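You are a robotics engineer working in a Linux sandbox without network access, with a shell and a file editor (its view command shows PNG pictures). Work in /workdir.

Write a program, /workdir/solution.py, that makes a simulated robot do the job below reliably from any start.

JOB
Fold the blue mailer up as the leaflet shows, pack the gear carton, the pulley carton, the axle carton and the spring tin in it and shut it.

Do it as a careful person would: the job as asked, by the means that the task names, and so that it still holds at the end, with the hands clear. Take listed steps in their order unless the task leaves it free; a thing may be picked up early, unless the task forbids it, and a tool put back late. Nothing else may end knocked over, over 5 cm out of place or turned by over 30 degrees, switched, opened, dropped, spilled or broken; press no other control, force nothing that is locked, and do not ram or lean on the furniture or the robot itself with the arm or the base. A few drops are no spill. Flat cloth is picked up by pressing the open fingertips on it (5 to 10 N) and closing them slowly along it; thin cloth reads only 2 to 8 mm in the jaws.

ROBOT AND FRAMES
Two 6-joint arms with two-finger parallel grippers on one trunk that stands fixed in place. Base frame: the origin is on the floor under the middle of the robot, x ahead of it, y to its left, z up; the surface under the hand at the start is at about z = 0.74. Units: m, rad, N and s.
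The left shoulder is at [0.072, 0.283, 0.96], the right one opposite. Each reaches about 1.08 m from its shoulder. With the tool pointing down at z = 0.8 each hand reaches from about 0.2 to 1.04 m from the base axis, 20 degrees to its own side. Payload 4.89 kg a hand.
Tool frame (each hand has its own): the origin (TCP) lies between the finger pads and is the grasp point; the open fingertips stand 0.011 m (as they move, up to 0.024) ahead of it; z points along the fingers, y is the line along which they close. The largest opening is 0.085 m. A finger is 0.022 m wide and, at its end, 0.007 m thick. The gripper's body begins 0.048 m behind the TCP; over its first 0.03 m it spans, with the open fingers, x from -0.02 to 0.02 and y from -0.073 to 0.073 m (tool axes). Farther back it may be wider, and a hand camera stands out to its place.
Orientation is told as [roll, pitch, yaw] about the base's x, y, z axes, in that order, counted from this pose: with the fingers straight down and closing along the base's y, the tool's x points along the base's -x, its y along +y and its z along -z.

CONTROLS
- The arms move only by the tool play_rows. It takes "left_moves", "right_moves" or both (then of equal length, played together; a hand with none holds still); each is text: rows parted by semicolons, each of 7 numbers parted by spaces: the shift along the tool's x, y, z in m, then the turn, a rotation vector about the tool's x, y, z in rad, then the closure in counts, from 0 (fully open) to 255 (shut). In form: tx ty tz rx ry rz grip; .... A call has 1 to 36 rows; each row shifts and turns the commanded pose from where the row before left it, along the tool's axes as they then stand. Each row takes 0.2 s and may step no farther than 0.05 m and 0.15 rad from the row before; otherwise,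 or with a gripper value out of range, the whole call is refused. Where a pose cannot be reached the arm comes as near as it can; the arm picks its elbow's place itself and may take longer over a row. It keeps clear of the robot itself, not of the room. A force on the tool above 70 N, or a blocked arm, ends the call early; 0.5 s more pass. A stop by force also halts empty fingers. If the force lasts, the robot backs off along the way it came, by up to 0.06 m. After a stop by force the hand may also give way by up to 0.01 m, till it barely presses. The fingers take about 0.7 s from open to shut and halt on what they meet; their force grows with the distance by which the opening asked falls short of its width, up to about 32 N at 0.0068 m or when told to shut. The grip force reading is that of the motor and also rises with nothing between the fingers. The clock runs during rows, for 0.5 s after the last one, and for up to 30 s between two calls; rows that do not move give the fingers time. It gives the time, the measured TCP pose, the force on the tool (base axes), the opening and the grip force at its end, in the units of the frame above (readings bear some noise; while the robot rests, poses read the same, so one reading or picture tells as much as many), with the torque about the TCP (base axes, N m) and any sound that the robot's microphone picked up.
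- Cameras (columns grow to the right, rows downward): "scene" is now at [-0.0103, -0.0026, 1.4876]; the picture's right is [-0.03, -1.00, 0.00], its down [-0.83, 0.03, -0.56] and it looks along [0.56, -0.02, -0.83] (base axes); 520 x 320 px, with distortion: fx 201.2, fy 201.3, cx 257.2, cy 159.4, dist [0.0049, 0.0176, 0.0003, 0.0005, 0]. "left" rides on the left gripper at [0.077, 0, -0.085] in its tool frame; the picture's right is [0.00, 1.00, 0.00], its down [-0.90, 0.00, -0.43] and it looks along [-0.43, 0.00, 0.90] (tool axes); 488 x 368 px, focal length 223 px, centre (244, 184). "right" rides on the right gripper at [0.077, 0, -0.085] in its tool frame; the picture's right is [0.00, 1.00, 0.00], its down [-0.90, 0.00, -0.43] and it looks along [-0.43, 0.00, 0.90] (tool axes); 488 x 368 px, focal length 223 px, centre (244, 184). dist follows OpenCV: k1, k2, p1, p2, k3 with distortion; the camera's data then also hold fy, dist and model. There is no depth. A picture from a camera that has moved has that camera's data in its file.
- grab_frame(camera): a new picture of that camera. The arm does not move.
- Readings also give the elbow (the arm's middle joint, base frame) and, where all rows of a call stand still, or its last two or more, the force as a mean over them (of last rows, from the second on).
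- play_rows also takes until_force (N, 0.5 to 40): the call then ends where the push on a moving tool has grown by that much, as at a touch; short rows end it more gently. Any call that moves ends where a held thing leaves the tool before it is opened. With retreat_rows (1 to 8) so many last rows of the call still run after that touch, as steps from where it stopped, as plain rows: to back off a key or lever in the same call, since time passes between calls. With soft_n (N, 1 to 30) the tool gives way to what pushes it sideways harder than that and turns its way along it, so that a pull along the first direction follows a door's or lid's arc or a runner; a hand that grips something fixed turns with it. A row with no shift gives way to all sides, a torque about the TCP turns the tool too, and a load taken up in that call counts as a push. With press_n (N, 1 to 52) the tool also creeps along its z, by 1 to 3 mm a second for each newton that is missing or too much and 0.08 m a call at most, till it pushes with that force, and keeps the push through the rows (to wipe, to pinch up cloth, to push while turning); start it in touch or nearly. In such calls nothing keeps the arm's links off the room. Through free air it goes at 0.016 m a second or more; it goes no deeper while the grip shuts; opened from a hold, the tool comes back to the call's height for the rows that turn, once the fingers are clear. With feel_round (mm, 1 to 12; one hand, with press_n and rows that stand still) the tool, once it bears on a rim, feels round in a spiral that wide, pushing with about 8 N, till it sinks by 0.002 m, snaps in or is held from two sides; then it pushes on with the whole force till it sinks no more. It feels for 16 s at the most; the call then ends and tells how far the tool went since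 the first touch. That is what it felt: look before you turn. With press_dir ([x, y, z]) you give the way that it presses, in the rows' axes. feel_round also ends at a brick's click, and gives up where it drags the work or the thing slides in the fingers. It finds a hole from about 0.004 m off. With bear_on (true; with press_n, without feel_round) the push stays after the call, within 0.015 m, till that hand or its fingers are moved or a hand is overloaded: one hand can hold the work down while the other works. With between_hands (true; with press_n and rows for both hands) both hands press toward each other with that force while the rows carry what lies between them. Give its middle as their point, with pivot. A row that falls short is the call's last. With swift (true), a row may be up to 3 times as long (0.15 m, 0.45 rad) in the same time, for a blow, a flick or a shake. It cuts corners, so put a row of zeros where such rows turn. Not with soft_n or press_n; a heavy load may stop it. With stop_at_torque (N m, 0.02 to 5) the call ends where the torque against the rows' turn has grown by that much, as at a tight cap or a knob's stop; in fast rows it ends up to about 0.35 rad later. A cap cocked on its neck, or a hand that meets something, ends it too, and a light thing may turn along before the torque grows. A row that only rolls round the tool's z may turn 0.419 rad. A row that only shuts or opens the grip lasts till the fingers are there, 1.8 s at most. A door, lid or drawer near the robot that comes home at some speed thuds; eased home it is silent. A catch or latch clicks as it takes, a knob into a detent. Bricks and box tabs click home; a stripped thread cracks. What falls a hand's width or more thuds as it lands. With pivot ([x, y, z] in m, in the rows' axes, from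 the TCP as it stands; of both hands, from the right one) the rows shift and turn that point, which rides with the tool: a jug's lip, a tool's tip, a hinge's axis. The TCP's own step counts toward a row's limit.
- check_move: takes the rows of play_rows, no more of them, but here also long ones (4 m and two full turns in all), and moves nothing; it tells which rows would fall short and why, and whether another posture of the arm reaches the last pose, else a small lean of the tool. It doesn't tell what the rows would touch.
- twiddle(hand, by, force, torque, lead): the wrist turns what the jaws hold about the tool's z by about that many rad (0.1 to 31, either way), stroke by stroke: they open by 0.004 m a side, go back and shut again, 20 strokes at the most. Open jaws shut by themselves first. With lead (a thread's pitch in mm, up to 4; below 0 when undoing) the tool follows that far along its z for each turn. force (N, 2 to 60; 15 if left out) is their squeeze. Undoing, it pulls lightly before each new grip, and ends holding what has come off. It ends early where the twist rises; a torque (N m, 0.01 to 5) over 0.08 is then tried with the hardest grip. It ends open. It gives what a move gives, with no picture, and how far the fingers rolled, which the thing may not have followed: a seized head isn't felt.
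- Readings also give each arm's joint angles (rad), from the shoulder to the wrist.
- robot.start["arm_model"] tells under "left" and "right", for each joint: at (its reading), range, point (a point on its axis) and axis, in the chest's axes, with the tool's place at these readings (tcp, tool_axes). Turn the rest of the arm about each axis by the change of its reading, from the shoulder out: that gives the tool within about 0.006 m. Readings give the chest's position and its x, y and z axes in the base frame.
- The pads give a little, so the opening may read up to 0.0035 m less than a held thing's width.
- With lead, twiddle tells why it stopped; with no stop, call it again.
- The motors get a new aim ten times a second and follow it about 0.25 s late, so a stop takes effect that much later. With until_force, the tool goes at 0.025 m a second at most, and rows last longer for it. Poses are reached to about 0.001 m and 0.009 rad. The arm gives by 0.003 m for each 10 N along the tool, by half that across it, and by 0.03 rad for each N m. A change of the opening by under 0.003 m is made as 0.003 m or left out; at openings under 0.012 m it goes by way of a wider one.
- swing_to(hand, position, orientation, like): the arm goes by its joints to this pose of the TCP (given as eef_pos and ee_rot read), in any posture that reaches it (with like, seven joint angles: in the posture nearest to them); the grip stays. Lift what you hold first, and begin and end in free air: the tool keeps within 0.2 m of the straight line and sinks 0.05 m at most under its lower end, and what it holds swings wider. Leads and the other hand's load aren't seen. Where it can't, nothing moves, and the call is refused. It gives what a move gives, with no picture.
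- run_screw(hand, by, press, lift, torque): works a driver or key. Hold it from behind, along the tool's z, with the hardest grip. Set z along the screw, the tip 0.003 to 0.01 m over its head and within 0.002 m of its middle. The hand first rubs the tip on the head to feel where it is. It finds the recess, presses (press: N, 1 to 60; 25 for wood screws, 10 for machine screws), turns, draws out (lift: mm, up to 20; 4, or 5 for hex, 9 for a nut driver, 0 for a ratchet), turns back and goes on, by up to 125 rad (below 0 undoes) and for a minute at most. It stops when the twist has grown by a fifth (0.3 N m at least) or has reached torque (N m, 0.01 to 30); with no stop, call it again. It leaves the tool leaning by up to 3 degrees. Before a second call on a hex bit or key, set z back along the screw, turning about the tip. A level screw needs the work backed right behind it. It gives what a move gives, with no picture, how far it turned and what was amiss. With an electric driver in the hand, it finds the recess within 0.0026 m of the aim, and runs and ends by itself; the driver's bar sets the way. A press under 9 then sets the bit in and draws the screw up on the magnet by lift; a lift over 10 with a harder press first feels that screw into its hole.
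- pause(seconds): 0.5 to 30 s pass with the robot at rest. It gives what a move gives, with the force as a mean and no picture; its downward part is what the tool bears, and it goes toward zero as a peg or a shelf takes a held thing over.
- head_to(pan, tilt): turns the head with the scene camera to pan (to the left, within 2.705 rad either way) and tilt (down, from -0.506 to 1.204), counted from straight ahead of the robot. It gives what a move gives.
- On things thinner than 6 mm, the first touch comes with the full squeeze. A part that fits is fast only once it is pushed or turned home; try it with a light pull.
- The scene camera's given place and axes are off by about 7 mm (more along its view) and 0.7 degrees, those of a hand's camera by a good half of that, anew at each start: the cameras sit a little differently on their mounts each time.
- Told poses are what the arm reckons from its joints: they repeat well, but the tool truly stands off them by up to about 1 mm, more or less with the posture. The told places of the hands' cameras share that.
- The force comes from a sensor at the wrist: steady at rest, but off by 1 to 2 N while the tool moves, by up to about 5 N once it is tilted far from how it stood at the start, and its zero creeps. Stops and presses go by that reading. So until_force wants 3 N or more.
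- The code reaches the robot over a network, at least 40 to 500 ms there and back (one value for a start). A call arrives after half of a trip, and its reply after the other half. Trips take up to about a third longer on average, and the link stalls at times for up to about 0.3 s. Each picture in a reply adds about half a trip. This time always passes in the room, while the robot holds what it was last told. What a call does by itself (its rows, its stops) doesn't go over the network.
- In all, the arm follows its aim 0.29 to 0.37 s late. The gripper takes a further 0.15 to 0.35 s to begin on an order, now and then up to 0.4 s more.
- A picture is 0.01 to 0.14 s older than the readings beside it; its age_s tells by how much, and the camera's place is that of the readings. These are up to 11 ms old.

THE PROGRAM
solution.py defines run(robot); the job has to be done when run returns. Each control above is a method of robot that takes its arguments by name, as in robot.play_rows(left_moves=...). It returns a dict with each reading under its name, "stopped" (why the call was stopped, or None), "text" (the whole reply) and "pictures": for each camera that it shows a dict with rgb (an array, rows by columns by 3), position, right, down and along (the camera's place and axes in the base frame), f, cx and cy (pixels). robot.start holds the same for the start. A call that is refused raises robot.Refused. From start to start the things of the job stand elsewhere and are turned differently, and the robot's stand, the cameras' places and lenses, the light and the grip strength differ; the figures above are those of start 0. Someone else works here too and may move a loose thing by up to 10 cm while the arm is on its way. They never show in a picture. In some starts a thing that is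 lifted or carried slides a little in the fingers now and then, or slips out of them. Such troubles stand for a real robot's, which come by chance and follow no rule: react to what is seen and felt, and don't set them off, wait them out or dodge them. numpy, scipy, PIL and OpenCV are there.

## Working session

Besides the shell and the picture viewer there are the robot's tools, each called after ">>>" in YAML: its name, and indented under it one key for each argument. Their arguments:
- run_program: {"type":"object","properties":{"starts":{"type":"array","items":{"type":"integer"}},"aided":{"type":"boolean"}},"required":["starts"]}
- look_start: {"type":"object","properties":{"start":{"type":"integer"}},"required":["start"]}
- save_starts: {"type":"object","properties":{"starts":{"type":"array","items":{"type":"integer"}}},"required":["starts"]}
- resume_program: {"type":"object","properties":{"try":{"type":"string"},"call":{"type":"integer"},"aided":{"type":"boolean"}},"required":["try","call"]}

Start 0 reads:
time: 0.0
left_eef_pos: [0.5362, 0.3275, 1.0305]
left_ee_rot: [0.0, 0.0, 0.0]
left_wrist_force: [0.0, 0.0, 0.0]
left_moment: [0.0, 0.0, 0.0]
left_gripper_width: 0.0853
left_grip_force: 0.1
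left_joint angles: [-0.087, -0.021, 0.0, 1.883, 1.861, 1.571, -0.087]
left_elbow: [0.0511, 0.412, 1.3848]
right_eef_pos: [0.6428, -0.2387, 1.043]
right_ee_rot: [0.0, 0.0, 0.0]
right_wrist_force: [0.0, 0.0, 0.0]
right_moment: [0.0, 0.0, 0.0]
right_gripper_width: 0.0853
right_grip_force: 0.1
right_joint angles: [0.08, 0.269, 0.0, 1.52, 1.789, 1.571, 0.08]
right_elbow: [0.1719, -0.4041, 1.37]
chest position: [-0.0001, 0.0001, 0.96]
chest axes: [[1.0, 0.0, 0.0], [0.0, 1.0, 0.0], [0.0, 0.0, 1.0]]
head pan, tilt: [-0.033, 0.976]
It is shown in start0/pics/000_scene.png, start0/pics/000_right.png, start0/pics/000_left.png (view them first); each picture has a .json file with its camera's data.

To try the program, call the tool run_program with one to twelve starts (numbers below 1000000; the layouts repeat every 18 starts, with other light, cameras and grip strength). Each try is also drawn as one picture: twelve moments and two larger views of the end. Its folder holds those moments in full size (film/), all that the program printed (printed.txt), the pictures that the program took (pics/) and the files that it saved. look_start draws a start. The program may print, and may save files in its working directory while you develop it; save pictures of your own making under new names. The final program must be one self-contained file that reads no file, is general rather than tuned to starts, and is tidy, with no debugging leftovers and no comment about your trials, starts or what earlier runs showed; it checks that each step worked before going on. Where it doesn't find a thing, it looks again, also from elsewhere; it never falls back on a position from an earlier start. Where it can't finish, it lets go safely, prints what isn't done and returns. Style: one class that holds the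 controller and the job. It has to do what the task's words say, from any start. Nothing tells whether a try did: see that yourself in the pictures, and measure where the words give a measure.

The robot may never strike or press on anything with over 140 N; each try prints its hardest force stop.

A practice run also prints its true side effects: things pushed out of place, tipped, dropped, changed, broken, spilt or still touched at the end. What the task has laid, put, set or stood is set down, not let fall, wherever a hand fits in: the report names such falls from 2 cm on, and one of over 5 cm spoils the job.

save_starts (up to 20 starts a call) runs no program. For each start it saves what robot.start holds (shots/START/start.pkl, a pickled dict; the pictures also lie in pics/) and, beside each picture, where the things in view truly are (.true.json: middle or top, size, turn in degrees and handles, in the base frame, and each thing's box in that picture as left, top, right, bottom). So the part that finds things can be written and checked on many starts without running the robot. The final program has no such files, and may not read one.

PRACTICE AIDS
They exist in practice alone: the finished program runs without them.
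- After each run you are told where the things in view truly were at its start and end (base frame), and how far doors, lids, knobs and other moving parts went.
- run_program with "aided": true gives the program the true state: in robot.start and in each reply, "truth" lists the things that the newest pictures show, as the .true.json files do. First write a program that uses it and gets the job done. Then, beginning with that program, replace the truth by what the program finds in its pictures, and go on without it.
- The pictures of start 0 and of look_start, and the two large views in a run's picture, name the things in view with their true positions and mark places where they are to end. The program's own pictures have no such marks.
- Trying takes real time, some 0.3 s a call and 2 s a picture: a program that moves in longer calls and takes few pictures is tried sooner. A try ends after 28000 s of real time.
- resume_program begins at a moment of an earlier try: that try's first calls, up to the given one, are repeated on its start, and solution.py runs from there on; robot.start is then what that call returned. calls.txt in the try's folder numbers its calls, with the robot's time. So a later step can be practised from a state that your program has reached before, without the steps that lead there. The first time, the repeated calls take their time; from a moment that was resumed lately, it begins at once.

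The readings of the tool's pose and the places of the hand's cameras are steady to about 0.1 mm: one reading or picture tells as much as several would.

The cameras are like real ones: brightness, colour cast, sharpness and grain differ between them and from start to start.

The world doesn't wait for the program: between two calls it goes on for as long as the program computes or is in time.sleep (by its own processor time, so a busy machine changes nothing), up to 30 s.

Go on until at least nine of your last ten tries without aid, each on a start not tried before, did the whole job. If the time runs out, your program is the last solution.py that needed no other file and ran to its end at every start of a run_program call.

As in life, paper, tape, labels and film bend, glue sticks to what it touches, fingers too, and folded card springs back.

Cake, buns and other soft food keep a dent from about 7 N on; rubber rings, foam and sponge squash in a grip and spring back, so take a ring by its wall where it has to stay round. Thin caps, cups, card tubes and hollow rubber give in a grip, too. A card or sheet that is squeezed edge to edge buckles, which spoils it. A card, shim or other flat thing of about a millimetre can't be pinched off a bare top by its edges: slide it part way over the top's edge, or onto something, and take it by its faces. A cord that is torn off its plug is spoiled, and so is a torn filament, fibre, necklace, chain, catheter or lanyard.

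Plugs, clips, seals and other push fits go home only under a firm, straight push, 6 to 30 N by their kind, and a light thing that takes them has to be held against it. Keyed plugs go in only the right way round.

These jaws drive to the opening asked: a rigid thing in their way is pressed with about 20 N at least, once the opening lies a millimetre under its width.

```bash
cd /workdir; ls -laR . | head -50; cat start0/pics/*.json; nproc; free -g; python3 -V
```

```text
.:
total 16
drwxr-xr-x  4 agent agent 4096 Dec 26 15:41 .
drwxr-xr-x 22 root  root  4096 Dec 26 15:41 ..
drwxr-xr-x  2 agent agent 4096 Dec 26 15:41 pics
drwxr-xr-x  3 agent agent 4096 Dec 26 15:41 start0

./pics:
total 8
drwxr-xr-x 2 agent agent 4096 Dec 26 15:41 .
drwxr-xr-x 4 agent agent 4096 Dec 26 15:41 ..

./start0:
total 12
drwxr-xr-x 3 agent agent 4096 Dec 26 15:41 .
drwxr-xr-x 4 agent agent 4096 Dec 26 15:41 ..
drwxr-xr-x 2 agent agent 4096 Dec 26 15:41 pics

./start0/pics:
total 788
drwxr-xr-x 2 agent agent   4096 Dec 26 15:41 .
drwxr-xr-x 3 agent agent   4096 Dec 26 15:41 ..
-rw-r--r-- 1 agent agent    194 Jan  1  1970 000_left.json
-rw-r--r-- 1 agent agent 263370 Jan  1  1970 000_left.png
-rw-r--r-- 1 agent agent    198 Jan  1  1970 000_right.json
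-rw-r--r-- 1 agent agent 257434 Jan  1  1970 000_right.png
-rw-r--r-- 1 agent agent    278 Jan  1  1970 000_scene.json
-rw-r--r-- 1 agent agent 261148 Jan  1  1970 000_scene.png
{"position": [0.4599, 0.3279, 1.1152], "right": [0.0018, 1.0, -0.0015], "down": [0.903, -0.001, 0.4296], "along": [0.4296, -0.0022, -0.903], "f": 222.8, "cx": 244.0, "cy": 184.0, "age_s": 0.031}{"position": [0.5665, -0.2383, 1.1275], "right": [0.0029, 1.0, -0.0009], "down": [0.9027, -0.0022, 0.4303], "along": [0.4303, -0.0021, -0.9027], "f": 222.8, "cx": 244.0, "cy": 184.0, "age_s": 0.033}{"position": [-0.0103, -0.0026, 1.4876], "right": [-0.0336, -0.9994, 0.0], "down": [-0.8279, 0.0279, -0.5601], "along": [0.5598, -0.0188, -0.8284], "f": 201.2, "cx": 257.2, "cy": 159.4, "fy": 201.3, "dist": [0.0049, 0.0176, 0.0003, 0.0005, 0], "model": "radial", "age_s": 0.026}2
               total        used        free      shared  buff/cache   available
Mem:               3           0           3           0           0           3
Swap:              0           0           0
Python 3.13.15
```

View /workdir/start0/pics/000_scene.png

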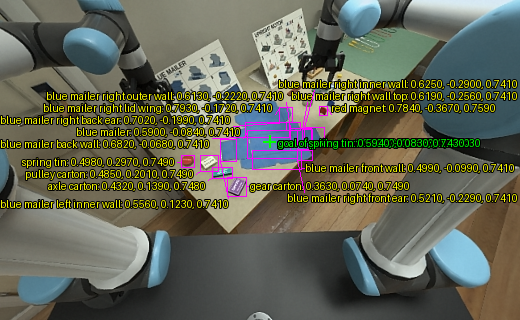

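View /workdir/start0/pics/000_right.png

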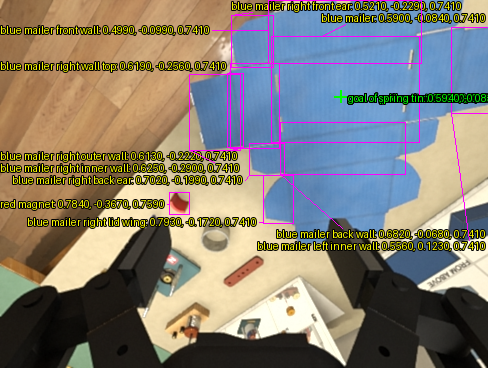

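View /workdir/start0/pics/000_left.png

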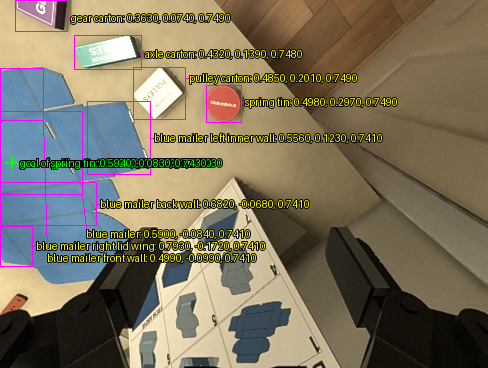

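>>> save_starts:
  starts: [0,1,2,3,4,5,6,7,8,9,10,11,12,13,14,15,16,17]

```text
shots/0: start.pkl, pics/000_scene.true.json, pics/000_right.true.json, pics/000_left.true.json
shots/1: start.pkl, pics/000_scene.true.json, pics/000_right.true.json, pics/000_left.true.json
shots/2: start.pkl, pics/000_scene.true.json, pics/000_right.true.json, pics/000_left.true.json
shots/3: start.pkl, pics/000_scene.true.json, pics/000_right.true.json, pics/000_left.true.json
shots/4: start.pkl, pics/000_scene.true.json, pics/000_right.true.json, pics/000_left.true.json
shots/5: start.pkl, pics/000_scene.true.json, pics/000_right.true.json, pics/000_left.true.json
shots/6: start.pkl, pics/000_scene.true.json, pics/000_right.true.json, pics/000_left.true.json
shots/7: start.pkl, pics/000_scene.true.json, pics/000_right.true.json, pics/000_left.true.json
shots/8: start.pkl, pics/000_scene.true.json, pics/000_right.true.json, pics/000_left.true.json
shots/9: start.pkl, pics/000_scene.true.json, pics/000_right.true.json, pics/000_left.true.json
shots/10: start.pkl, pics/000_scene.true.json, pics/000_right.true.json, pics/000_left.true.json
shots/11: start.pkl, pics/000_scene.true.json, pics/000_right.true.json, pics/000_left.true.json
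shots/12: start.pkl, pics/000_scene.true.json, pics/000_right.true.json, pics/000_left.true.json
shots/13: start.pkl, pics/000_scene.true.json, pics/000_right.true.json, pics/000_left.true.json
shots/14: start.pkl, pics/000_scene.true.json, pics/000_right.true.json, pics/000_left.true.json
shots/15: start.pkl, pics/000_scene.true.json, pics/000_right.true.json, pics/000_left.true.json
shots/16: start.pkl, pics/000_scene.true.json, pics/000_right.true.json, pics/000_left.true.json
shots/17: start.pkl, pics/000_scene.true.json, pics/000_right.true.json, pics/000_left.true.json
```

>>> look_start:
  start: 1

```text
time: 0.0
left_eef_pos: [0.473, -0.0373, 1.0072]
left_ee_rot: [-0.002, -0.002, 0.002]
left_wrist_force: [0.0, 0.0, 0.0]
left_moment: [0.0, 0.0, 0.0]
left_gripper_width: 0.0851
left_grip_force: 0.0
left_joint angles: [0.616, 0.304, 0.0, 1.569, 1.874, 1.571, 0.618]
left_elbow: [0.159, 0.341, 1.366]
right_eef_pos: [0.3966, -0.5336, 1.0785]
right_ee_rot: [-0.001, 0.0, 0.002]
right_wrist_force: [0.0, 0.0, 0.0]
right_moment: [0.0, 0.0, 0.0]
right_gripper_width: 0.0851
right_grip_force: 0.0
right_joint angles: [-0.712, -0.391, 0.0, 2.046, 1.655, 1.571, -0.712]
right_elbow: [-0.0579, -0.309, 1.3532]
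chest position: [0.0001, 0.0, 0.96]
chest axes: [[1.0, 0.0004, 0.0], [-0.0004, 1.0, 0.0], [0.0, 0.0, 1.0]]
head pan, tilt: [-0.665, 1.047]
pictures: runs/002_start1/pics/000_scene.png, runs/002_start1/pics/000_right.png, runs/002_start1/pics/000_left.png
```

```bash
cd /workdir; cat shots/0/pics/000_scene.true.json; echo; python3 -c "
import pickle
d=pickle.load(open('shots/0/start.pkl','rb'))
for k,v in d.items():
    if k=='pictures':
        for c,p in v.items(): print(c,{a:(b if a!='rgb' else b.shape) for a,b in p.items()})
    else: print(k,repr(v))
"; ls shots/0/pics; pip list 2>/dev/null
```

```text
{"time_s": 0.0, "things": [{"name": "blue mailer", "centre": [0.59, -0.084, 0.741], "size": [0.216, 0.123, 0.003], "yaw": -81.0, "tilt": 0, "foot_top_z": [0.74, 0.743], "box": [247, 130, 297, 158]}, {"name": "gear carton", "centre": [0.363, 0.074, 0.749], "size": [0.07, 0.048, 0.018], "yaw": 155.0, "tilt": 0, "foot_top_z": [0.74, 0.758], "box": [227, 177, 246, 196]}, {"name": "blue mailer inside", "top": [0.594, -0.083, 0.743], "size": [0.172, 0.096], "yaw": -81.0}, {"name": "pulley carton", "centre": [0.485, 0.201, 0.749], "size": [0.06, 0.044, 0.018], "yaw": -52.0, "tilt": 0, "foot_top_z": [0.74, 0.758], "box": [200, 155, 218, 171]}, {"name": "axle carton", "centre": [0.432, 0.139, 0.748], "size": [0.08, 0.026, 0.017], "yaw": -80.0, "tilt": 0, "foot_top_z": [0.74, 0.757], "box": [212, 167, 232, 178]}, {"name": "spring tin", "centre": [0.498, 0.297, 0.749], "size": [0.052, 0.052, 0.018], "yaw": -98.0, "tilt": 0, "foot_top_z": [0.74, 0.758], "box": [181, 155, 194, 167]}, {"name": "blue mailer right wall top", "centre": [0.619, -0.256, 0.741], "moves": "turns", "axis": [-0.99, -0.16, 0.0], "pivot": [0.618, -0.253, 0.741], "now": 0.0, "shut_open": [90.0, 0.0], "box": [302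, 129, 312, 147]}, {"name": "blue mailer right outer wall", "centre": [0.613, -0.222, 0.741], "moves": "turns", "axis": [-0.99, -0.16, 0.0], "pivot": [0.608, -0.19, 0.741], "now": 0.0, "shut_open": [90.0, 0.0], "box": [290, 128, 311, 150]}, {"name": "blue mailer right inner wall", "centre": [0.625, -0.29, 0.741], "handles": [[0.628, -0.313, 0.741]], "moves": "turns", "axis": [-0.99, -0.16, 0.0], "pivot": [0.619, -0.259, 0.741], "now": 0.0, "shut_open": [90.0, 0.0], "box": [304, 127, 324, 147]}, {"name": "blue mailer right back ear", "centre": [0.702, -0.199, 0.741], "handles": [[0.702, -0.222, 0.741]], "moves": "turns", "axis": [-0.99, -0.16, 0.0], "pivot": [0.7, -0.172, 0.741], "now": 0.0, "shut_open": [90.0, 0.0], "box": [286, 122, 300, 130]}, {"name": "blue mailer right front ear", "centre": [0.521, -0.229, 0.741], "handles": [[0.529, -0.25, 0.741]], "moves": "turns", "axis": [-0.99, -0.16, 0.0], "pivot": [0.515, -0.202, 0.741], "now": -0.0, "shut_open": [90.0, 0.0], "box": [297, 149, 312, 160]}, {"name": "red magnet", "centre": [0.784, -0.367, 0.759], "size": [0.012, 0.037, 0.039], "yaw": -45.0, "tilt": 0, "foot_top_z": [0.74, 0.779], "box": [319, 106, 327, 115]}, {"name": "blue mailer right lid wing", "centre": [0.793, -0.172, 0.741], "handles": [[0.809, -0.192, 0.741]], "moves": "turns", "axis": [-0.99, -0.16, 0.0], "pivot": [0.787, -0.149, 0.741], "now": 0.0, "shut_open": [90.0, 0.0], "box": [279, 107, 292, 122]}, {"name": "blue mailer back wall", "centre": [0.682, -0.068, 0.741], "moves": "turns", "axis": [0.16, -0.99, 0.0], "pivot": [0.651, -0.074, 0.741], "now": -0.0, "shut_open": [90.0, 0.0], "box": [245, 122, 289, 137]}, {"name": "blue mailer left inner wall", "centre": [0.556, 0.123, 0.741], "handles": [[0.552, 0.146, 0.741]], "moves": "turns", "axis": [0.99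, 0.16, 0.0], "pivot": [0.561, 0.092, 0.741], "now": 0.0, "shut_open": [90.0, 0.0], "box": [220, 139, 236, 161]}, {"name": "blue mailer front wall", "centre": [0.499, -0.099, 0.741], "moves": "turns", "axis": [-0.16, 0.99, 0.0], "pivot": [0.53, -0.094, 0.741], "now": 0.0, "shut_open": [90.0, 0.0], "box": [252, 150, 301, 169]}]}
stopped None
text 'time: 0.0\nleft_eef_pos: [0.5362, 0.3275, 1.0305]\nleft_ee_rot: [0.0, 0.0, 0.0]\nleft_wrist_force: [0.0, 0.0, 0.0]\nleft_moment: [0.0, 0.0, 0.0]\nleft_gripper_width: 0.0853\nleft_grip_force: 0.1\nleft_joint angles: [-0.087, -0.021, 0.0, 1.883, 1.861, 1.571, -0.087]\nleft_elbow: [0.0511, 0.412, 1.3848]\nright_eef_pos: [0.6428, -0.2387, 1.043]\nright_ee_rot: [0.0, 0.0, 0.0]\nright_wrist_force: [0.0, 0.0, 0.0]\nright_moment: [0.0, 0.0, 0.0]\nright_gripper_width: 0.0853\nright_grip_force: 0.1\nright_joint angles: [0.08, 0.269, 0.0, 1.52, 1.789, 1.571, 0.08]\nright_elbow: [0.1719, -0.4041, 1.37]\nchest position: [-0.0001, 0.0001, 0.96]\nchest axes: [[1.0, 0.0, 0.0], [0.0, 1.0, 0.0], [0.0, 0.0, 1.0]]\nhead pan, tilt: [-0.033, 0.976]'
time 0.0
left_eef_pos [0.5362, 0.3275, 1.0305]
left_ee_rot [0.0, 0.0, 0.0]
left_wrist_force [0.0, 0.0, 0.0]
left_moment [0.0, 0.0, 0.0]
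left_gripper_width 0.0853
left_grip_force 0.1
left_joint angles [-0.087, -0.021, 0.0, 1.883, 1.861, 1.571, -0.087]
left_elbow [0.0511, 0.412, 1.3848]
right_eef_pos [0.6428, -0.2387, 1.043]
right_ee_rot [0.0, 0.0, 0.0]
right_wrist_force [0.0, 0.0, 0.0]
right_moment [0.0, 0.0, 0.0]
right_gripper_width 0.0853
right_grip_force 0.1
right_joint angles [0.08, 0.269, 0.0, 1.52, 1.789, 1.571, 0.08]
right_elbow [0.1719, -0.4041, 1.37]
chest position [-0.0001, 0.0001, 0.96]
chest axes [[1.0, 0.0, 0.0], [0.0, 1.0, 0.0], [0.0, 0.0, 1.0]]
head pan, tilt [-0.033, 0.976]
scene {'position': array([-0.0103, -0.0026,  1.4876]), 'right': array([-0.0336, -0.9994,  0.    ]), 'down': array([-0.8279,  0.0279, -0.5601]), 'along': array([ 0.5598, -0.0188, -0.8284]), 'f': 201.2, 'cx': 257.2, 'cy': 159.4, 'fy': 201.3, 'dist': array([0.0049, 0.0176, 0.0003, 0.0005, 0.    ]), 'model': 'radial', 'age_s': 0.026, 'rgb': (320, 520, 3)}
right {'position': array([ 0.5665, -0.2383,  1.1275]), 'right': array([ 2.9e-03,  1.0e+00, -9.0e-04]), 'down': array([ 0.9027, -0.0022,  0.4303]), 'along': array([ 0.4303, -0.0021, -0.9027]), 'f': 222.8, 'cx': 244.0, 'cy': 184.0, 'age_s': 0.033, 'rgb': (368, 488, 3)}
left {'position': array([0.4599, 0.3279, 1.1152]), 'right': array([ 0.0018,  1.    , -0.0015]), 'down': array([ 0.903 , -0.001 ,  0.4296]), 'along': array([ 0.4296, -0.0022, -0.903 ]), 'f': 222.8, 'cx': 244.0, 'cy': 184.0, 'age_s': 0.031, 'rgb': (368, 488, 3)}
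arm_model {'left': {'at': [-0.08814, -0.02182, 0.0, 1.88304, 1.86087, 1.57062, -0.08779], 'range': [[-2.96706, 2.96706], [-1.65806, 1.95477], [0.0, 0.0], [0.03491, 2.86234], [-1.15192, 4.76475], [-2.96706, 2.96706], [-3.05433, 3.05433]], 'point': [[0.06, 0.42, 0.0], [0.0722, 0.2825, 0.0], [0.0722, 0.2825, 0.0], [0.0514, 0.4122, 0.4249], [0.4255, 0.4453, 0.3126], [0.4367, 0.3188, 0.3126], [0.5363, 0.3275, 0.2126]], 'axis': [[0.0, 0.0, -1.0], [-0.088, 0.9961, 0.0], [0.0, 0.0, 0.0], [-0.088, 0.9961, 0.0], [0.088, -0.9961, 0.0], [0.9961, 0.088, -0.0004], [0.0004, 0.0002, 1.0]], 'slides': [False, False, False, False, False, False, False], 'tcp': [0.5362, 0.3275, 0.0705], 'tool_axes': [[-1.0, -0.0003, 0.0004], [-0.0003, 1.0, -0.0002], [-0.0004, -0.0002, -1.0]]}, 'right': {'at': [0.08046, 0.26861, 0.0, 1.52001, 1.78896, 1.5708, 0.08116], 'range': [[-2.96706, 2.96706], [-1.65806, 1.95477], [0.0, 0.0], [0.03491, 2.86234], [-1.15192, 4.76475], [-2.96706, 2.96706], [-3.05433, 3.05433]], 'point': [[0.06, -0.42, 0.0], [0.0489, -0.2824, 0.0], [0.0489, -0.2824, 0.0], [0.1719, -0.404, 0.4098], [0.5534, -0.3732, 0.325], [0.5432, -0.2466, 0.325], [0.6429, -0.2386, 0.2251]], 'axis': [[0.0, 0.0, 1.0], [-0.0804, 0.9968, 0.0], [0.0, 0.0, 0.0], [-0.0804, 0.9968, 0.0], [0.0804, -0.9968, 0.0], [-0.9968, -0.0804, -0.0003], [0.0003, 0.0001, -1.0]], 'slides': [False, False, False, False, False, False, False], 'tcp': [0.6429, -0.2386, 0.083], 'tool_axes': [[-1.0, 0.0007, -0.0003], [0.0007, 1.0, 0.0001], [0.0003, 0.0001, -1.0]]}}
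000_left.json
000_left.png
000_left.true.json
000_right.json
000_right.png
000_right.true.json
000_scene.json
000_scene.png
000_scene.true.json
```

```bash
cd /workdir; mkdir -p tmp; python3 -c "
import cv2,numpy as np
for part in range(2):
    ims=[cv2.imread(f'shots/{i}/pics/000_scene.png') for i in range(part*9,part*9+9)]
    cv2.imwrite(f'tmp/scenes{part}.png',np.vstack([np.hstack(ims[r*3:r*3+3]) for r in range(3)]))
"
```

```text
(no output)
```

View /workdir/tmp/scenes0.png

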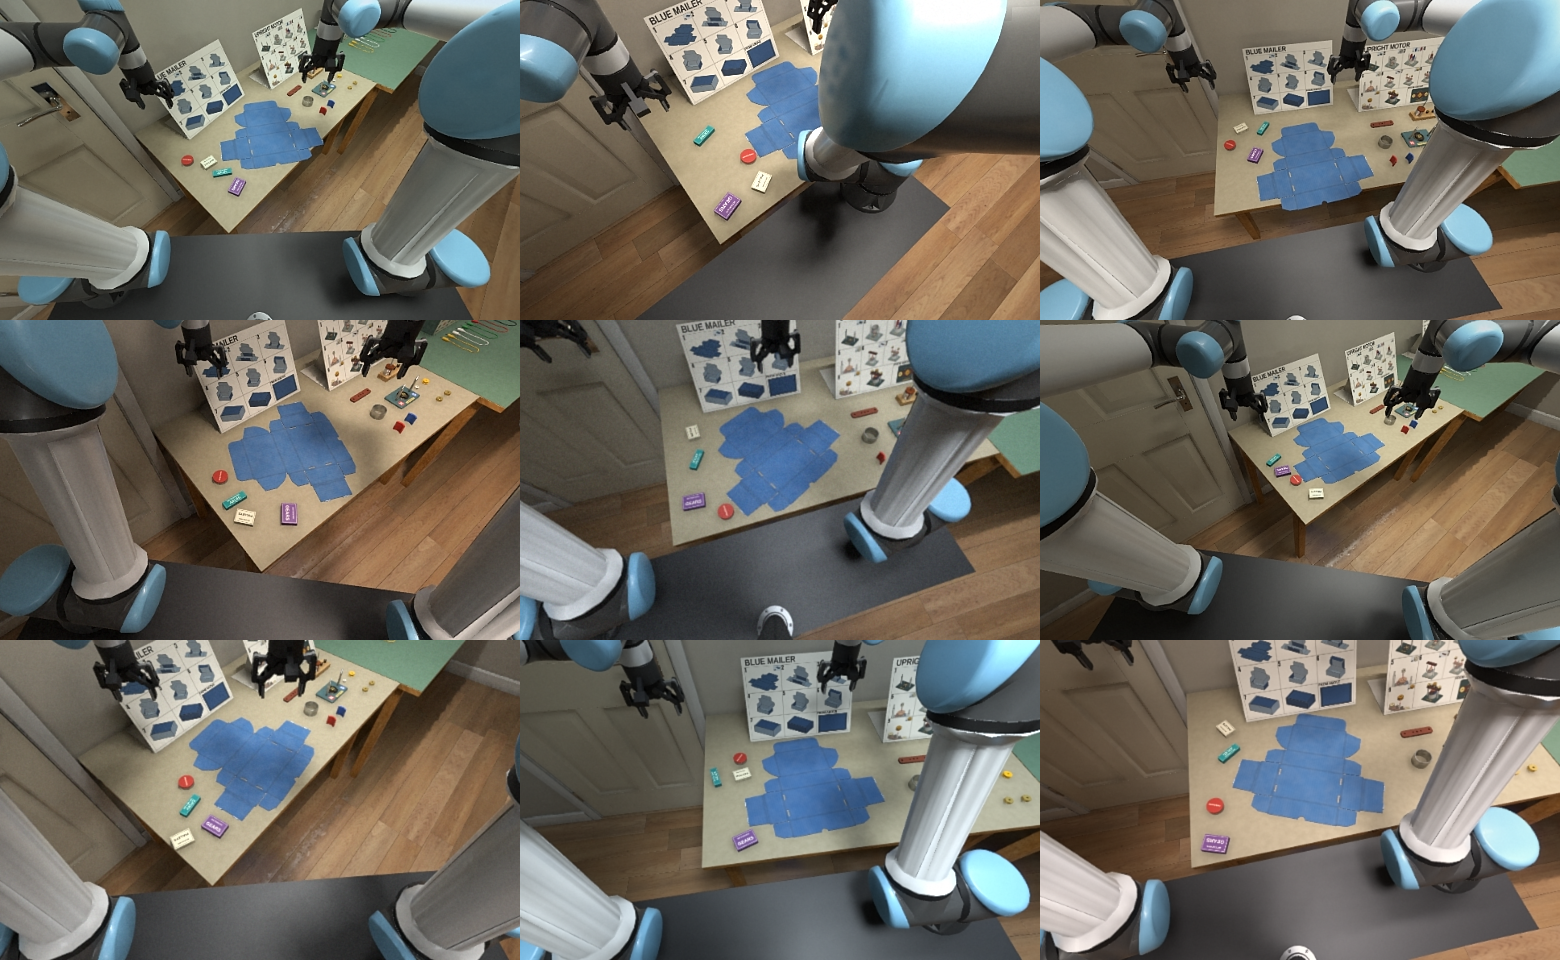

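View /workdir/tmp/scenes1.png

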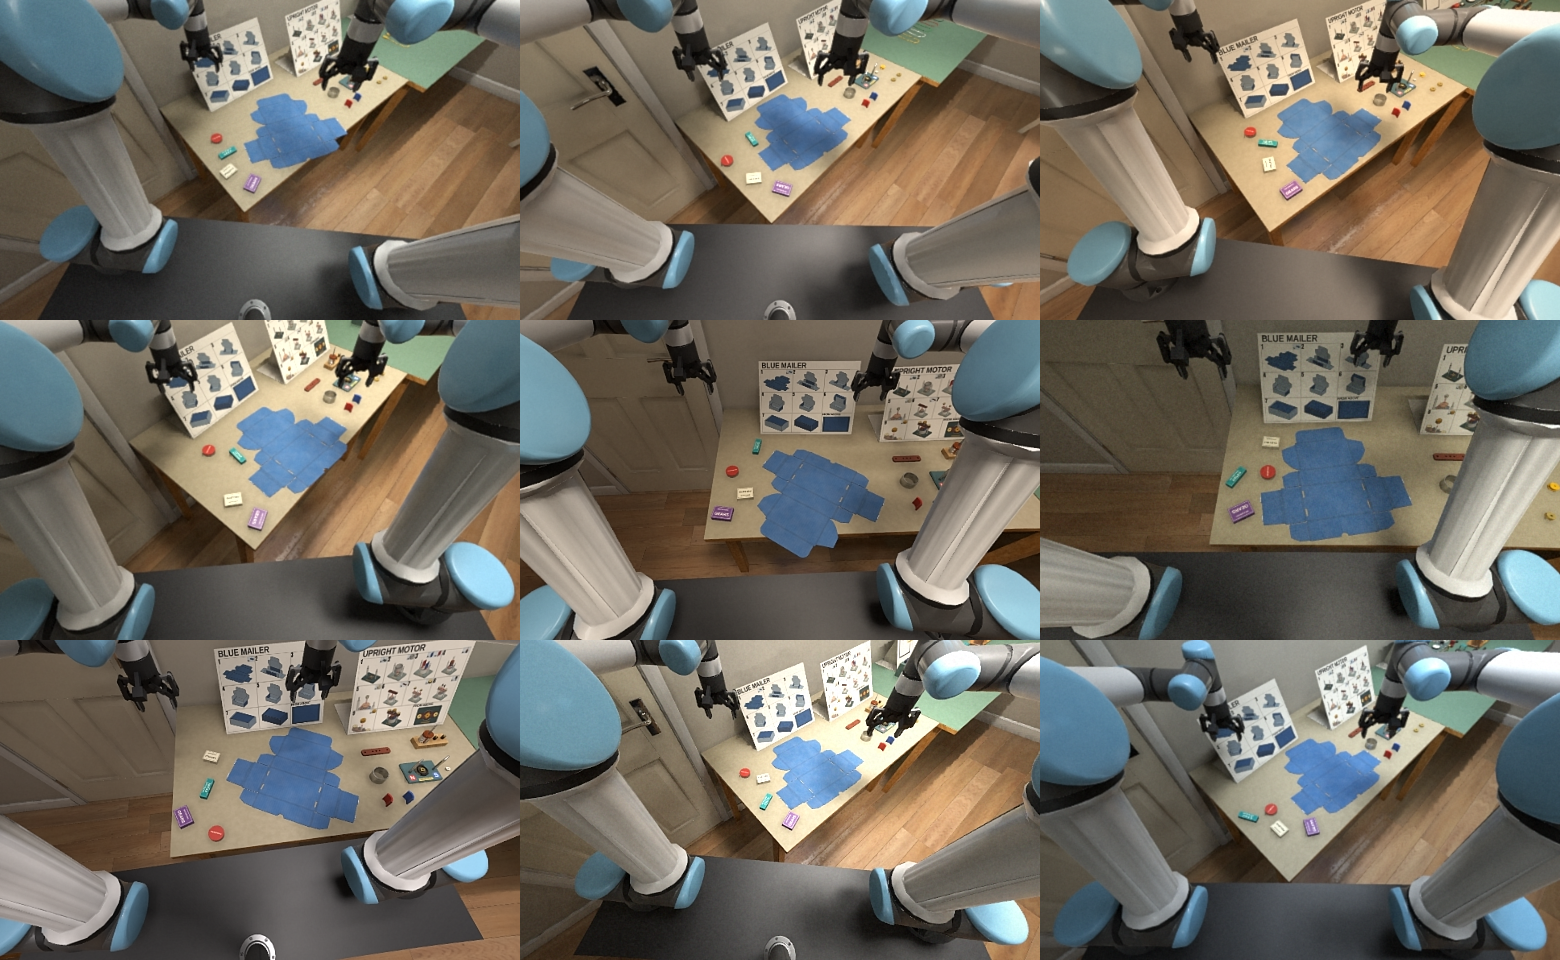

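```bash
cd /workdir; cat > tmp/geo.py <<'E'
import json,numpy as np,glob
allp={}
for s in range(18):
    th={}
    for f in glob.glob(f'shots/{s}/pics/*.true.json'):
        for t in json.load(open(f))['things']: th[t['name']]=t
    m=th['blue mailer']
    print(s,m['centre'],m['size'],m['yaw'],[ (n[:4],th[n]['centre'][:2],th[n]['yaw']) for n in ['gear carton','pulley carton','axle carton','spring tin'] if n in th])
    a=np.radians(m['yaw']);R=np.array([[np.cos(a),-np.sin(a),0],[np.sin(a),np.cos(a),0],[0,0,1]]);c=np.array(m['centre'])
    for n,t in th.items():
        if 'pivot' in t:
            allp.setdefault(n,[]).append(np.r_[R.T@(np.array(t['centre'])-c),R.T@(np.array(t['pivot'])-c),R.T@t['axis'],t['shut_open'],t['now'], R.T@(np.array(t['handles'][0])-c) if 'handles' in t else [0,0,0]])
        elif n not in allp: allp[n]=[];print('   ',t)
        if n=='blue mailer inside': print('      inside',R.T@(np.array(t['top'])-c),t['size'])
np.set_printoptions(precision=4,suppress=True,linewidth=200)
for n,v in sorted(allp.items()):
    if v: print(n,len(v),'\n',np.mean(v,0),'\n',np.std(v,0))
E
python3 tmp/geo.py; python3 -c "import scipy,cv2,numpy;print(scipy.__version__,cv2.__version__,numpy.__version__)"; python3 -c "import mujoco"; python3 -c "import matplotlib"; which gcc g++
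```

```text
0 [0.59, -0.084, 0.741] [0.216, 0.123, 0.003] -81.0 [('gear', [0.363, 0.074], 155.0), ('pull', [0.485, 0.201], -52.0), ('axle', [0.432, 0.139], -80.0), ('spri', [0.498, 0.297], -98.0)]
    {'name': 'blue mailer', 'centre': [0.59, -0.084, 0.741], 'size': [0.216, 0.123, 0.003], 'yaw': -81.0, 'tilt': 0, 'foot_top_z': [0.74, 0.743], 'box': [0, 111, 82, 194]}
    {'name': 'gear carton', 'centre': [0.363, 0.074, 0.749], 'size': [0.07, 0.048, 0.018], 'yaw': 155.0, 'tilt': 0, 'foot_top_z': [0.74, 0.758], 'box': [15, 0, 67, 31]}
    {'name': 'blue mailer inside', 'top': [0.594, -0.083, 0.743], 'size': [0.172, 0.096], 'yaw': -81.0}
      inside [-0.00036195  0.00410719  0.002     ] [0.172, 0.096]
    {'name': 'pulley carton', 'centre': [0.485, 0.201, 0.749], 'size': [0.06, 0.044, 0.018], 'yaw': -52.0, 'tilt': 0, 'foot_top_z': [0.74, 0.758], 'box': [133, 67, 185, 119]}
    {'name': 'axle carton', 'centre': [0.432, 0.139, 0.748], 'size': [0.08, 0.026, 0.017], 'yaw': -80.0, 'tilt': 0, 'foot_top_z': [0.74, 0.757], 'box': [74, 35, 141, 69]}
    {'name': 'spring tin', 'centre': [0.498, 0.297, 0.749], 'size': [0.052, 0.052, 0.018], 'yaw': -98.0, 'tilt': 0, 'foot_top_z': [0.74, 0.758], 'box': [206, 85, 241, 122]}
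    {'name': 'red magnet', 'centre': [0.784, -0.367, 0.759], 'size': [0.012, 0.037, 0.039], 'yaw': -45.0, 'tilt': 0, 'foot_top_z': [0.74, 0.779]}
1 [0.38, -0.501, 0.741] [0.216, 0.123, 0.003] -98.0 [('gear', [0.277, -0.084], 109.0), ('pull', [0.277, -0.207], 121.0), ('axle', [0.541, -0.156], -71.0), ('spri', [0.377, -0.227], -103.0)]
      inside [0.00043358 0.00410025 0.002     ] [0.172, 0.096]
2 [0.393, -0.17, 0.741] [0.216, 0.123, 0.003] -87.0 [('gear', [0.542, 0.069], 152.0), ('pull', [0.713, 0.126], -66.0), ('axle', [0.697, 0.02], 145.0), ('spri', [0.618, 0.179], -125.0)]
      inside [0.00020934 0.00399452 0.002     ] [0.172, 0.096]
    {'name': 'steel yoke ring', 'centre': [0.5, -0.525, 0.756], 'size': [0.058, 0.058, 0.032], 'yaw': 90.0, 'tilt': 0, 'foot_top_z': [0.74, 0.772]}
    {'name': 'brown bearing bridge', 'centre': [0.62, -0.565, 0.744], 'size': [0.116, 0.028, 0.008], 'yaw': -90.0, 'tilt': 0, 'foot_top_z': [0.74, 0.748]}
3 [0.668, -0.099, 0.741] [0.216, 0.123, 0.003] 22.0 [('gear', [0.365, -0.037], -176.0), ('pull', [0.336, 0.098], 85.0), ('axle', [0.393, 0.141], -47.0), ('spri', [0.476, 0.205], -178.0)]
      inside [-0.00073055  0.00353076  0.002     ] [0.172, 0.096]
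    {'name': 'leaflet', 'centre': [0.899, 0.163, 0.873], 'size': [0.42, 0.193, 0.265], 'yaw': -45.0, 'tilt': 0, 'foot_top_z': [0.74, 1.005], 'box': [86, 127, 341, 368]}
4 [0.383, -0.186, 0.741] [0.216, 0.123, 0.003] -63.0 [('gear', [0.322, 0.159], -94.0), ('pull', [0.609, 0.124], -175.0), ('axle', [0.485, 0.128], 151.0), ('spri', [0.258, 0.064], -174.0)]
      inside [3.39489506e-05 4.47200710e-03 2.00000000e-03] [0.172, 0.096]
5 [0.713, -0.103, 0.741] [0.216, 0.123, 0.003] -53.0 [('gear', [0.57, 0.165], 113.0), ('pull', [0.464, 0.001], 100.0), ('axle', [0.633, 0.22], 148.0), ('spri', [0.525, 0.096], -137.0)]
      inside [-0.00059046  0.00420135  0.002     ] [0.172, 0.096]
6 [0.597, -0.092, 0.741] [0.216, 0.123, 0.003] -38.0 [('gear', [0.358, 0.093], -126.0), ('pull', [0.321, 0.189], 115.0), ('axle', [0.438, 0.172], -32.0), ('spri', [0.53, 0.19], 15.0)]
      inside [0.00051705 0.00421102 0.002     ] [0.172, 0.096]
7 [0.441, -0.196, 0.741] [0.216, 0.123, 0.003] -86.0 [('gear', [0.317, 0.055], -71.0), ('pull', [0.58, 0.05], -77.0), ('axle', [0.583, 0.148], 13.0), ('spri', [0.661, 0.052], -34.0)]
      inside [0.00027903 0.00399026 0.002     ] [0.172, 0.096]
8 [0.39, -0.136, 0.741] [0.216, 0.123, 0.003] -113.0 [('gear', [0.251, 0.169], 71.0), ('pull', [0.673, 0.103], 31.0), ('axle', [0.564, 0.102], 127.0), ('spri', [0.371, 0.161], -112.0)]
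      inside [0.00027809 0.00446348 0.002     ] [0.172, 0.096]
9 [0.582, -0.135, 0.741] [0.216, 0.123, 0.003] -65.0 [('gear', [0.333, 0.046], -19.0), ('pull', [0.377, 0.149], -41.0), ('axle', [0.468, 0.167], -50.0), ('spri', [0.54, 0.229], 123.0)]
      inside [-0.00054476  0.00356416  0.002     ] [0.172, 0.096]
10 [0.585, -0.127, 0.741] [0.216, 0.123, 0.003] -53.0 [('gear', [0.314, -0.01], 73.0), ('pull', [0.357, 0.105], -82.0), ('axle', [0.559, 0.129], -146.0), ('spri', [0.44, 0.225], -146.0)]
      inside [1.13535625e-05 4.99998711e-03 2.00000000e-03] [0.172, 0.096]
11 [0.632, -0.073, 0.741] [0.216, 0.123, 0.003] -40.0 [('gear', [0.374, 0.087], -47.0), ('pull', [0.473, 0.188], 21.0), ('axle', [0.578, 0.215], 90.0), ('spri', [0.63, 0.304], -99.0)]
      inside [-0.00039627  0.00358371  0.002     ] [0.172, 0.096]
12 [0.594, -0.22, 0.741] [0.216, 0.123, 0.003] -50.0 [('gear', [0.317, -0.022], 157.0), ('pull', [0.395, 0.058], 95.0), ('axle', [0.591, 0.035], 36.0), ('spri', [0.627, 0.149], 159.0)]
      inside [-0.00036977  0.0042265   0.002     ] [0.172, 0.096]
13 [0.518, -0.184, 0.741] [0.216, 0.123, 0.003] 56.0 [('gear', [0.389, 0.186], -100.0), ('pull', [0.469, 0.108], 94.0), ('axle', [0.716, 0.067], -11.0), ('spri', [0.579, 0.166], 99.0)]
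      inside [-0.0005787   0.00443454  0.002     ] [0.172, 0.096]
14 [0.349, -0.142, 0.741] [0.216, 0.123, 0.003] -81.0 [('gear', [0.299, 0.157], 118.0), ('pull', [0.57, 0.079], -95.0), ('axle', [0.424, 0.188], -32.0), ('spri', [0.443, 0.083], 1.0)]
      inside [-0.00036195  0.00410719  0.002     ] [0.172, 0.096]
15 [0.399, -0.192, 0.741] [0.216, 0.123, 0.003] -119.0 [('gear', [0.332, 0.199], -160.0), ('pull', [0.576, 0.093], -114.0), ('axle', [0.434, 0.115], -23.0), ('spri', [0.255, 0.09], -114.0)]
      inside [0.00029481 0.00359348 0.002     ] [0.172, 0.096]
16 [0.605, -0.155, 0.741] [0.216, 0.123, 0.003] -49.0 [('gear', [0.35, -0.013], -25.0), ('pull', [0.559, 0.129], 110.0), ('axle', [0.434, 0.101], -19.0), ('spri', [0.587, 0.222], -103.0)]
      inside [-0.00029595  0.00423231  0.002     ] [0.172, 0.096]
17 [0.641, -0.185, 0.741] [0.216, 0.123, 0.003] -50.0 [('gear', [0.388, -0.051], 14.0), ('pull', [0.378, 0.073], 45.0), ('axle', [0.432, 0.202], -108.0), ('spri', [0.466, 0.111], -35.0)]
      inside [0.00039627 0.00358371 0.002     ] [0.172, 0.096]
blue mailer back wall 15 
 [-0.0002  0.0931  0.      0.      0.0616  0.      0.9998  0.0015  0.     90.      0.      0.      0.      0.      0.    ] 
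 [0.0006 0.0003 0.     0.0005 0.0004 0.     0.0018 0.0059 0.     0.     0.     0.     0.     0.     0.    ]
blue mailer front wall 12 
 [ 0.0002 -0.0926  0.      0.0002 -0.0614  0.     -1.0003 -0.0035  0.     90.      0.      0.      0.      0.      0.    ] 
 [0.0006 0.0005 0.     0.0005 0.0005 0.     0.0021 0.0052 0.     0.     0.     0.     0.     0.     0.    ]
blue mailer left back ear 8 
 [-0.1326  0.0913  0.     -0.1051  0.0935  0.     -0.0026  0.9989  0.     90.      0.      0.     -0.1545  0.0874  0.    ] 
 [0.0004 0.0007 0.     0.0004 0.0005 0.     0.0069 0.0012 0.     0.     0.     0.     0.0005 0.0009 0.    ]
blue mailer left front ear 8 
 [-0.1322 -0.0919  0.     -0.1046 -0.094   0.     -0.0037  1.      0.     90.      0.      0.     -0.1541 -0.088   0.    ] 
 [0.0005 0.0005 0.     0.0005 0.0005 0.     0.0053 0.0022 0.     0.     0.     0.     0.0007 0.0006 0.    ]
blue mailer left inner wall 7 
 [-0.2094 -0.0004  0.     -0.1782 -0.0002  0.     -0.0018  1.0001  0.     90.      0.      0.     -0.2327 -0.0005  0.    ] 
 [0.0005 0.0012 0.     0.0004 0.0009 0.     0.0054 0.0017 0.     0.     0.     0.     0.0004 0.0012 0.    ]
blue mailer left lid wing 10 
 [-0.1205  0.1853  0.     -0.0969  0.1827  0.     -0.0011  0.9996  0.     90.      0.      0.     -0.1429  0.1981  0.    ] 
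 [0.0008 0.0006 0.     0.0009 0.0004 0.     0.0065 0.0017 0.     0.     0.     0.     0.0009 0.0008 0.    ]
blue mailer left outer wall 8 
 [-0.1398 -0.0005  0.     -0.1082 -0.0001  0.     -0.0021  1.      0.     90.      0.      0.      0.      0.      0.    ] 
 [0.0005 0.0007 0.     0.0005 0.0005 0.     0.0062 0.0021 0.     0.     0.     0.     0.     0.     0.    ]
blue mailer left wall top 6 
 [-0.175  -0.0004  0.     -0.1714 -0.0003  0.     -0.002   1.0001  0.     90.      0.      0.      0.      0.      0.    ] 
 [0.0003 0.0004 0.     0.0002 0.0005 0.     0.0059 0.0023 0.     0.     0.     0.     0.     0.     0.    ]
blue mailer lid 9 
 [-0.0002  0.1845  0.     -0.0003  0.1245  0.      1.0001  0.      0.     90.      0.      0.      0.      0.      0.    ] 
 [0.0007 0.0003 0.     0.0006 0.0003 0.     0.0023 0.0051 0.     0.     0.     0.     0.     0.     0.    ]
blue mailer right back ear 12 
 [ 0.1323  0.0919  0.      0.1047  0.094   0.      0.0003 -1.0006  0.     90.      0.      0.      0.1542  0.088   0.    ] 
 [0.0006 0.0006 0.     0.0006 0.0005 0.     0.0049 0.0021 0.     0.     0.     0.     0.0005 0.0007 0.    ]
blue mailer right front ear 11 
 [ 0.1325 -0.0914  0.      0.105  -0.0934  0.      0.0033 -1.0005  0.     90.      0.      0.      0.1546 -0.0873  0.    ] 
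 [0.0007 0.0008 0.     0.0006 0.0007 0.     0.0054 0.0021 0.     0.     0.     0.     0.0006 0.0008 0.    ]
blue mailer right inner wall 9 
 [ 0.209   0.0002  0.      0.1781 -0.0002  0.     -0.0004 -1.0007  0.     90.      0.      0.      0.2324  0.0002  0.    ] 
 [0.0003 0.0011 0.     0.0005 0.0009 0.     0.0038 0.0016 0.     0.     0.     0.     0.0005 0.0009 0.    ]
blue mailer right lid wing 9 
 [ 0.1201  0.1855  0.      0.0966  0.183   0.     -0.0007 -1.001   0.     90.      0.      0.      0.1426  0.1985  0.    ] 
 [0.0008 0.0006 0.     0.0009 0.0007 0.     0.0041 0.0022 0.     0.     0.     0.     0.001  0.0005 0.    ]
blue mailer right outer wall 13 
 [ 0.1399  0.0003  0.      0.1083  0.0002  0.      0.0016 -1.0001  0.     90.      0.      0.      0.      0.      0.    ] 
 [0.0005 0.0008 0.     0.0005 0.0007 0.     0.0059 0.0018 0.     0.     0.     0.     0.     0.     0.    ]
blue mailer right wall top 12 
 [ 0.1748  0.0005  0.      0.1712  0.0004  0.      0.0022 -1.      0.     90.      0.      0.      0.      0.      0.    ] 
 [0.0005 0.001  0.     0.0004 0.0007 0.     0.0056 0.0019 0.     0.     0.     0.     0.     0.     0.    ]
blue mailer tuck flap 8 
 [-0.0003  0.2724  0.     -0.0002  0.2441  0.      1.0003 -0.0011  0.     90.      0.      0.     -0.0003  0.2922  0.    ] 
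 [0.0012 0.0004 0.     0.0008 0.0004 0.     0.0023 0.0043 0.     0.     0.     0.     0.0011 0.0004 0.    ]
door lever 3 
 [-0.0324  0.3938  0.28   -0.0253  0.3741  0.279  -0.3144 -0.3545  0.      0.     40.      0.     -0.068   0.3757  0.281 ] 
 [0.5845 0.3518 0.     0.5476 0.3404 0.     0.2752 0.8381 0.     0.     0.     0.     0.5931 0.2884 0.    ]
1.16.1 4.12.0 2.3.5Traceback (most recent call last):
  File "<string>", line 1, in <module>
    import matplotlib
ModuleNotFoundError: No module named 'matplotlib'
which: no gcc in (/usr/local/sbin:/usr/local/bin:/usr/sbin:/usr/bin:/sbin:/bin)
which: no g++ in (/usr/local/sbin:/usr/local/bin:/usr/sbin:/usr/bin:/sbin:/bin)
```

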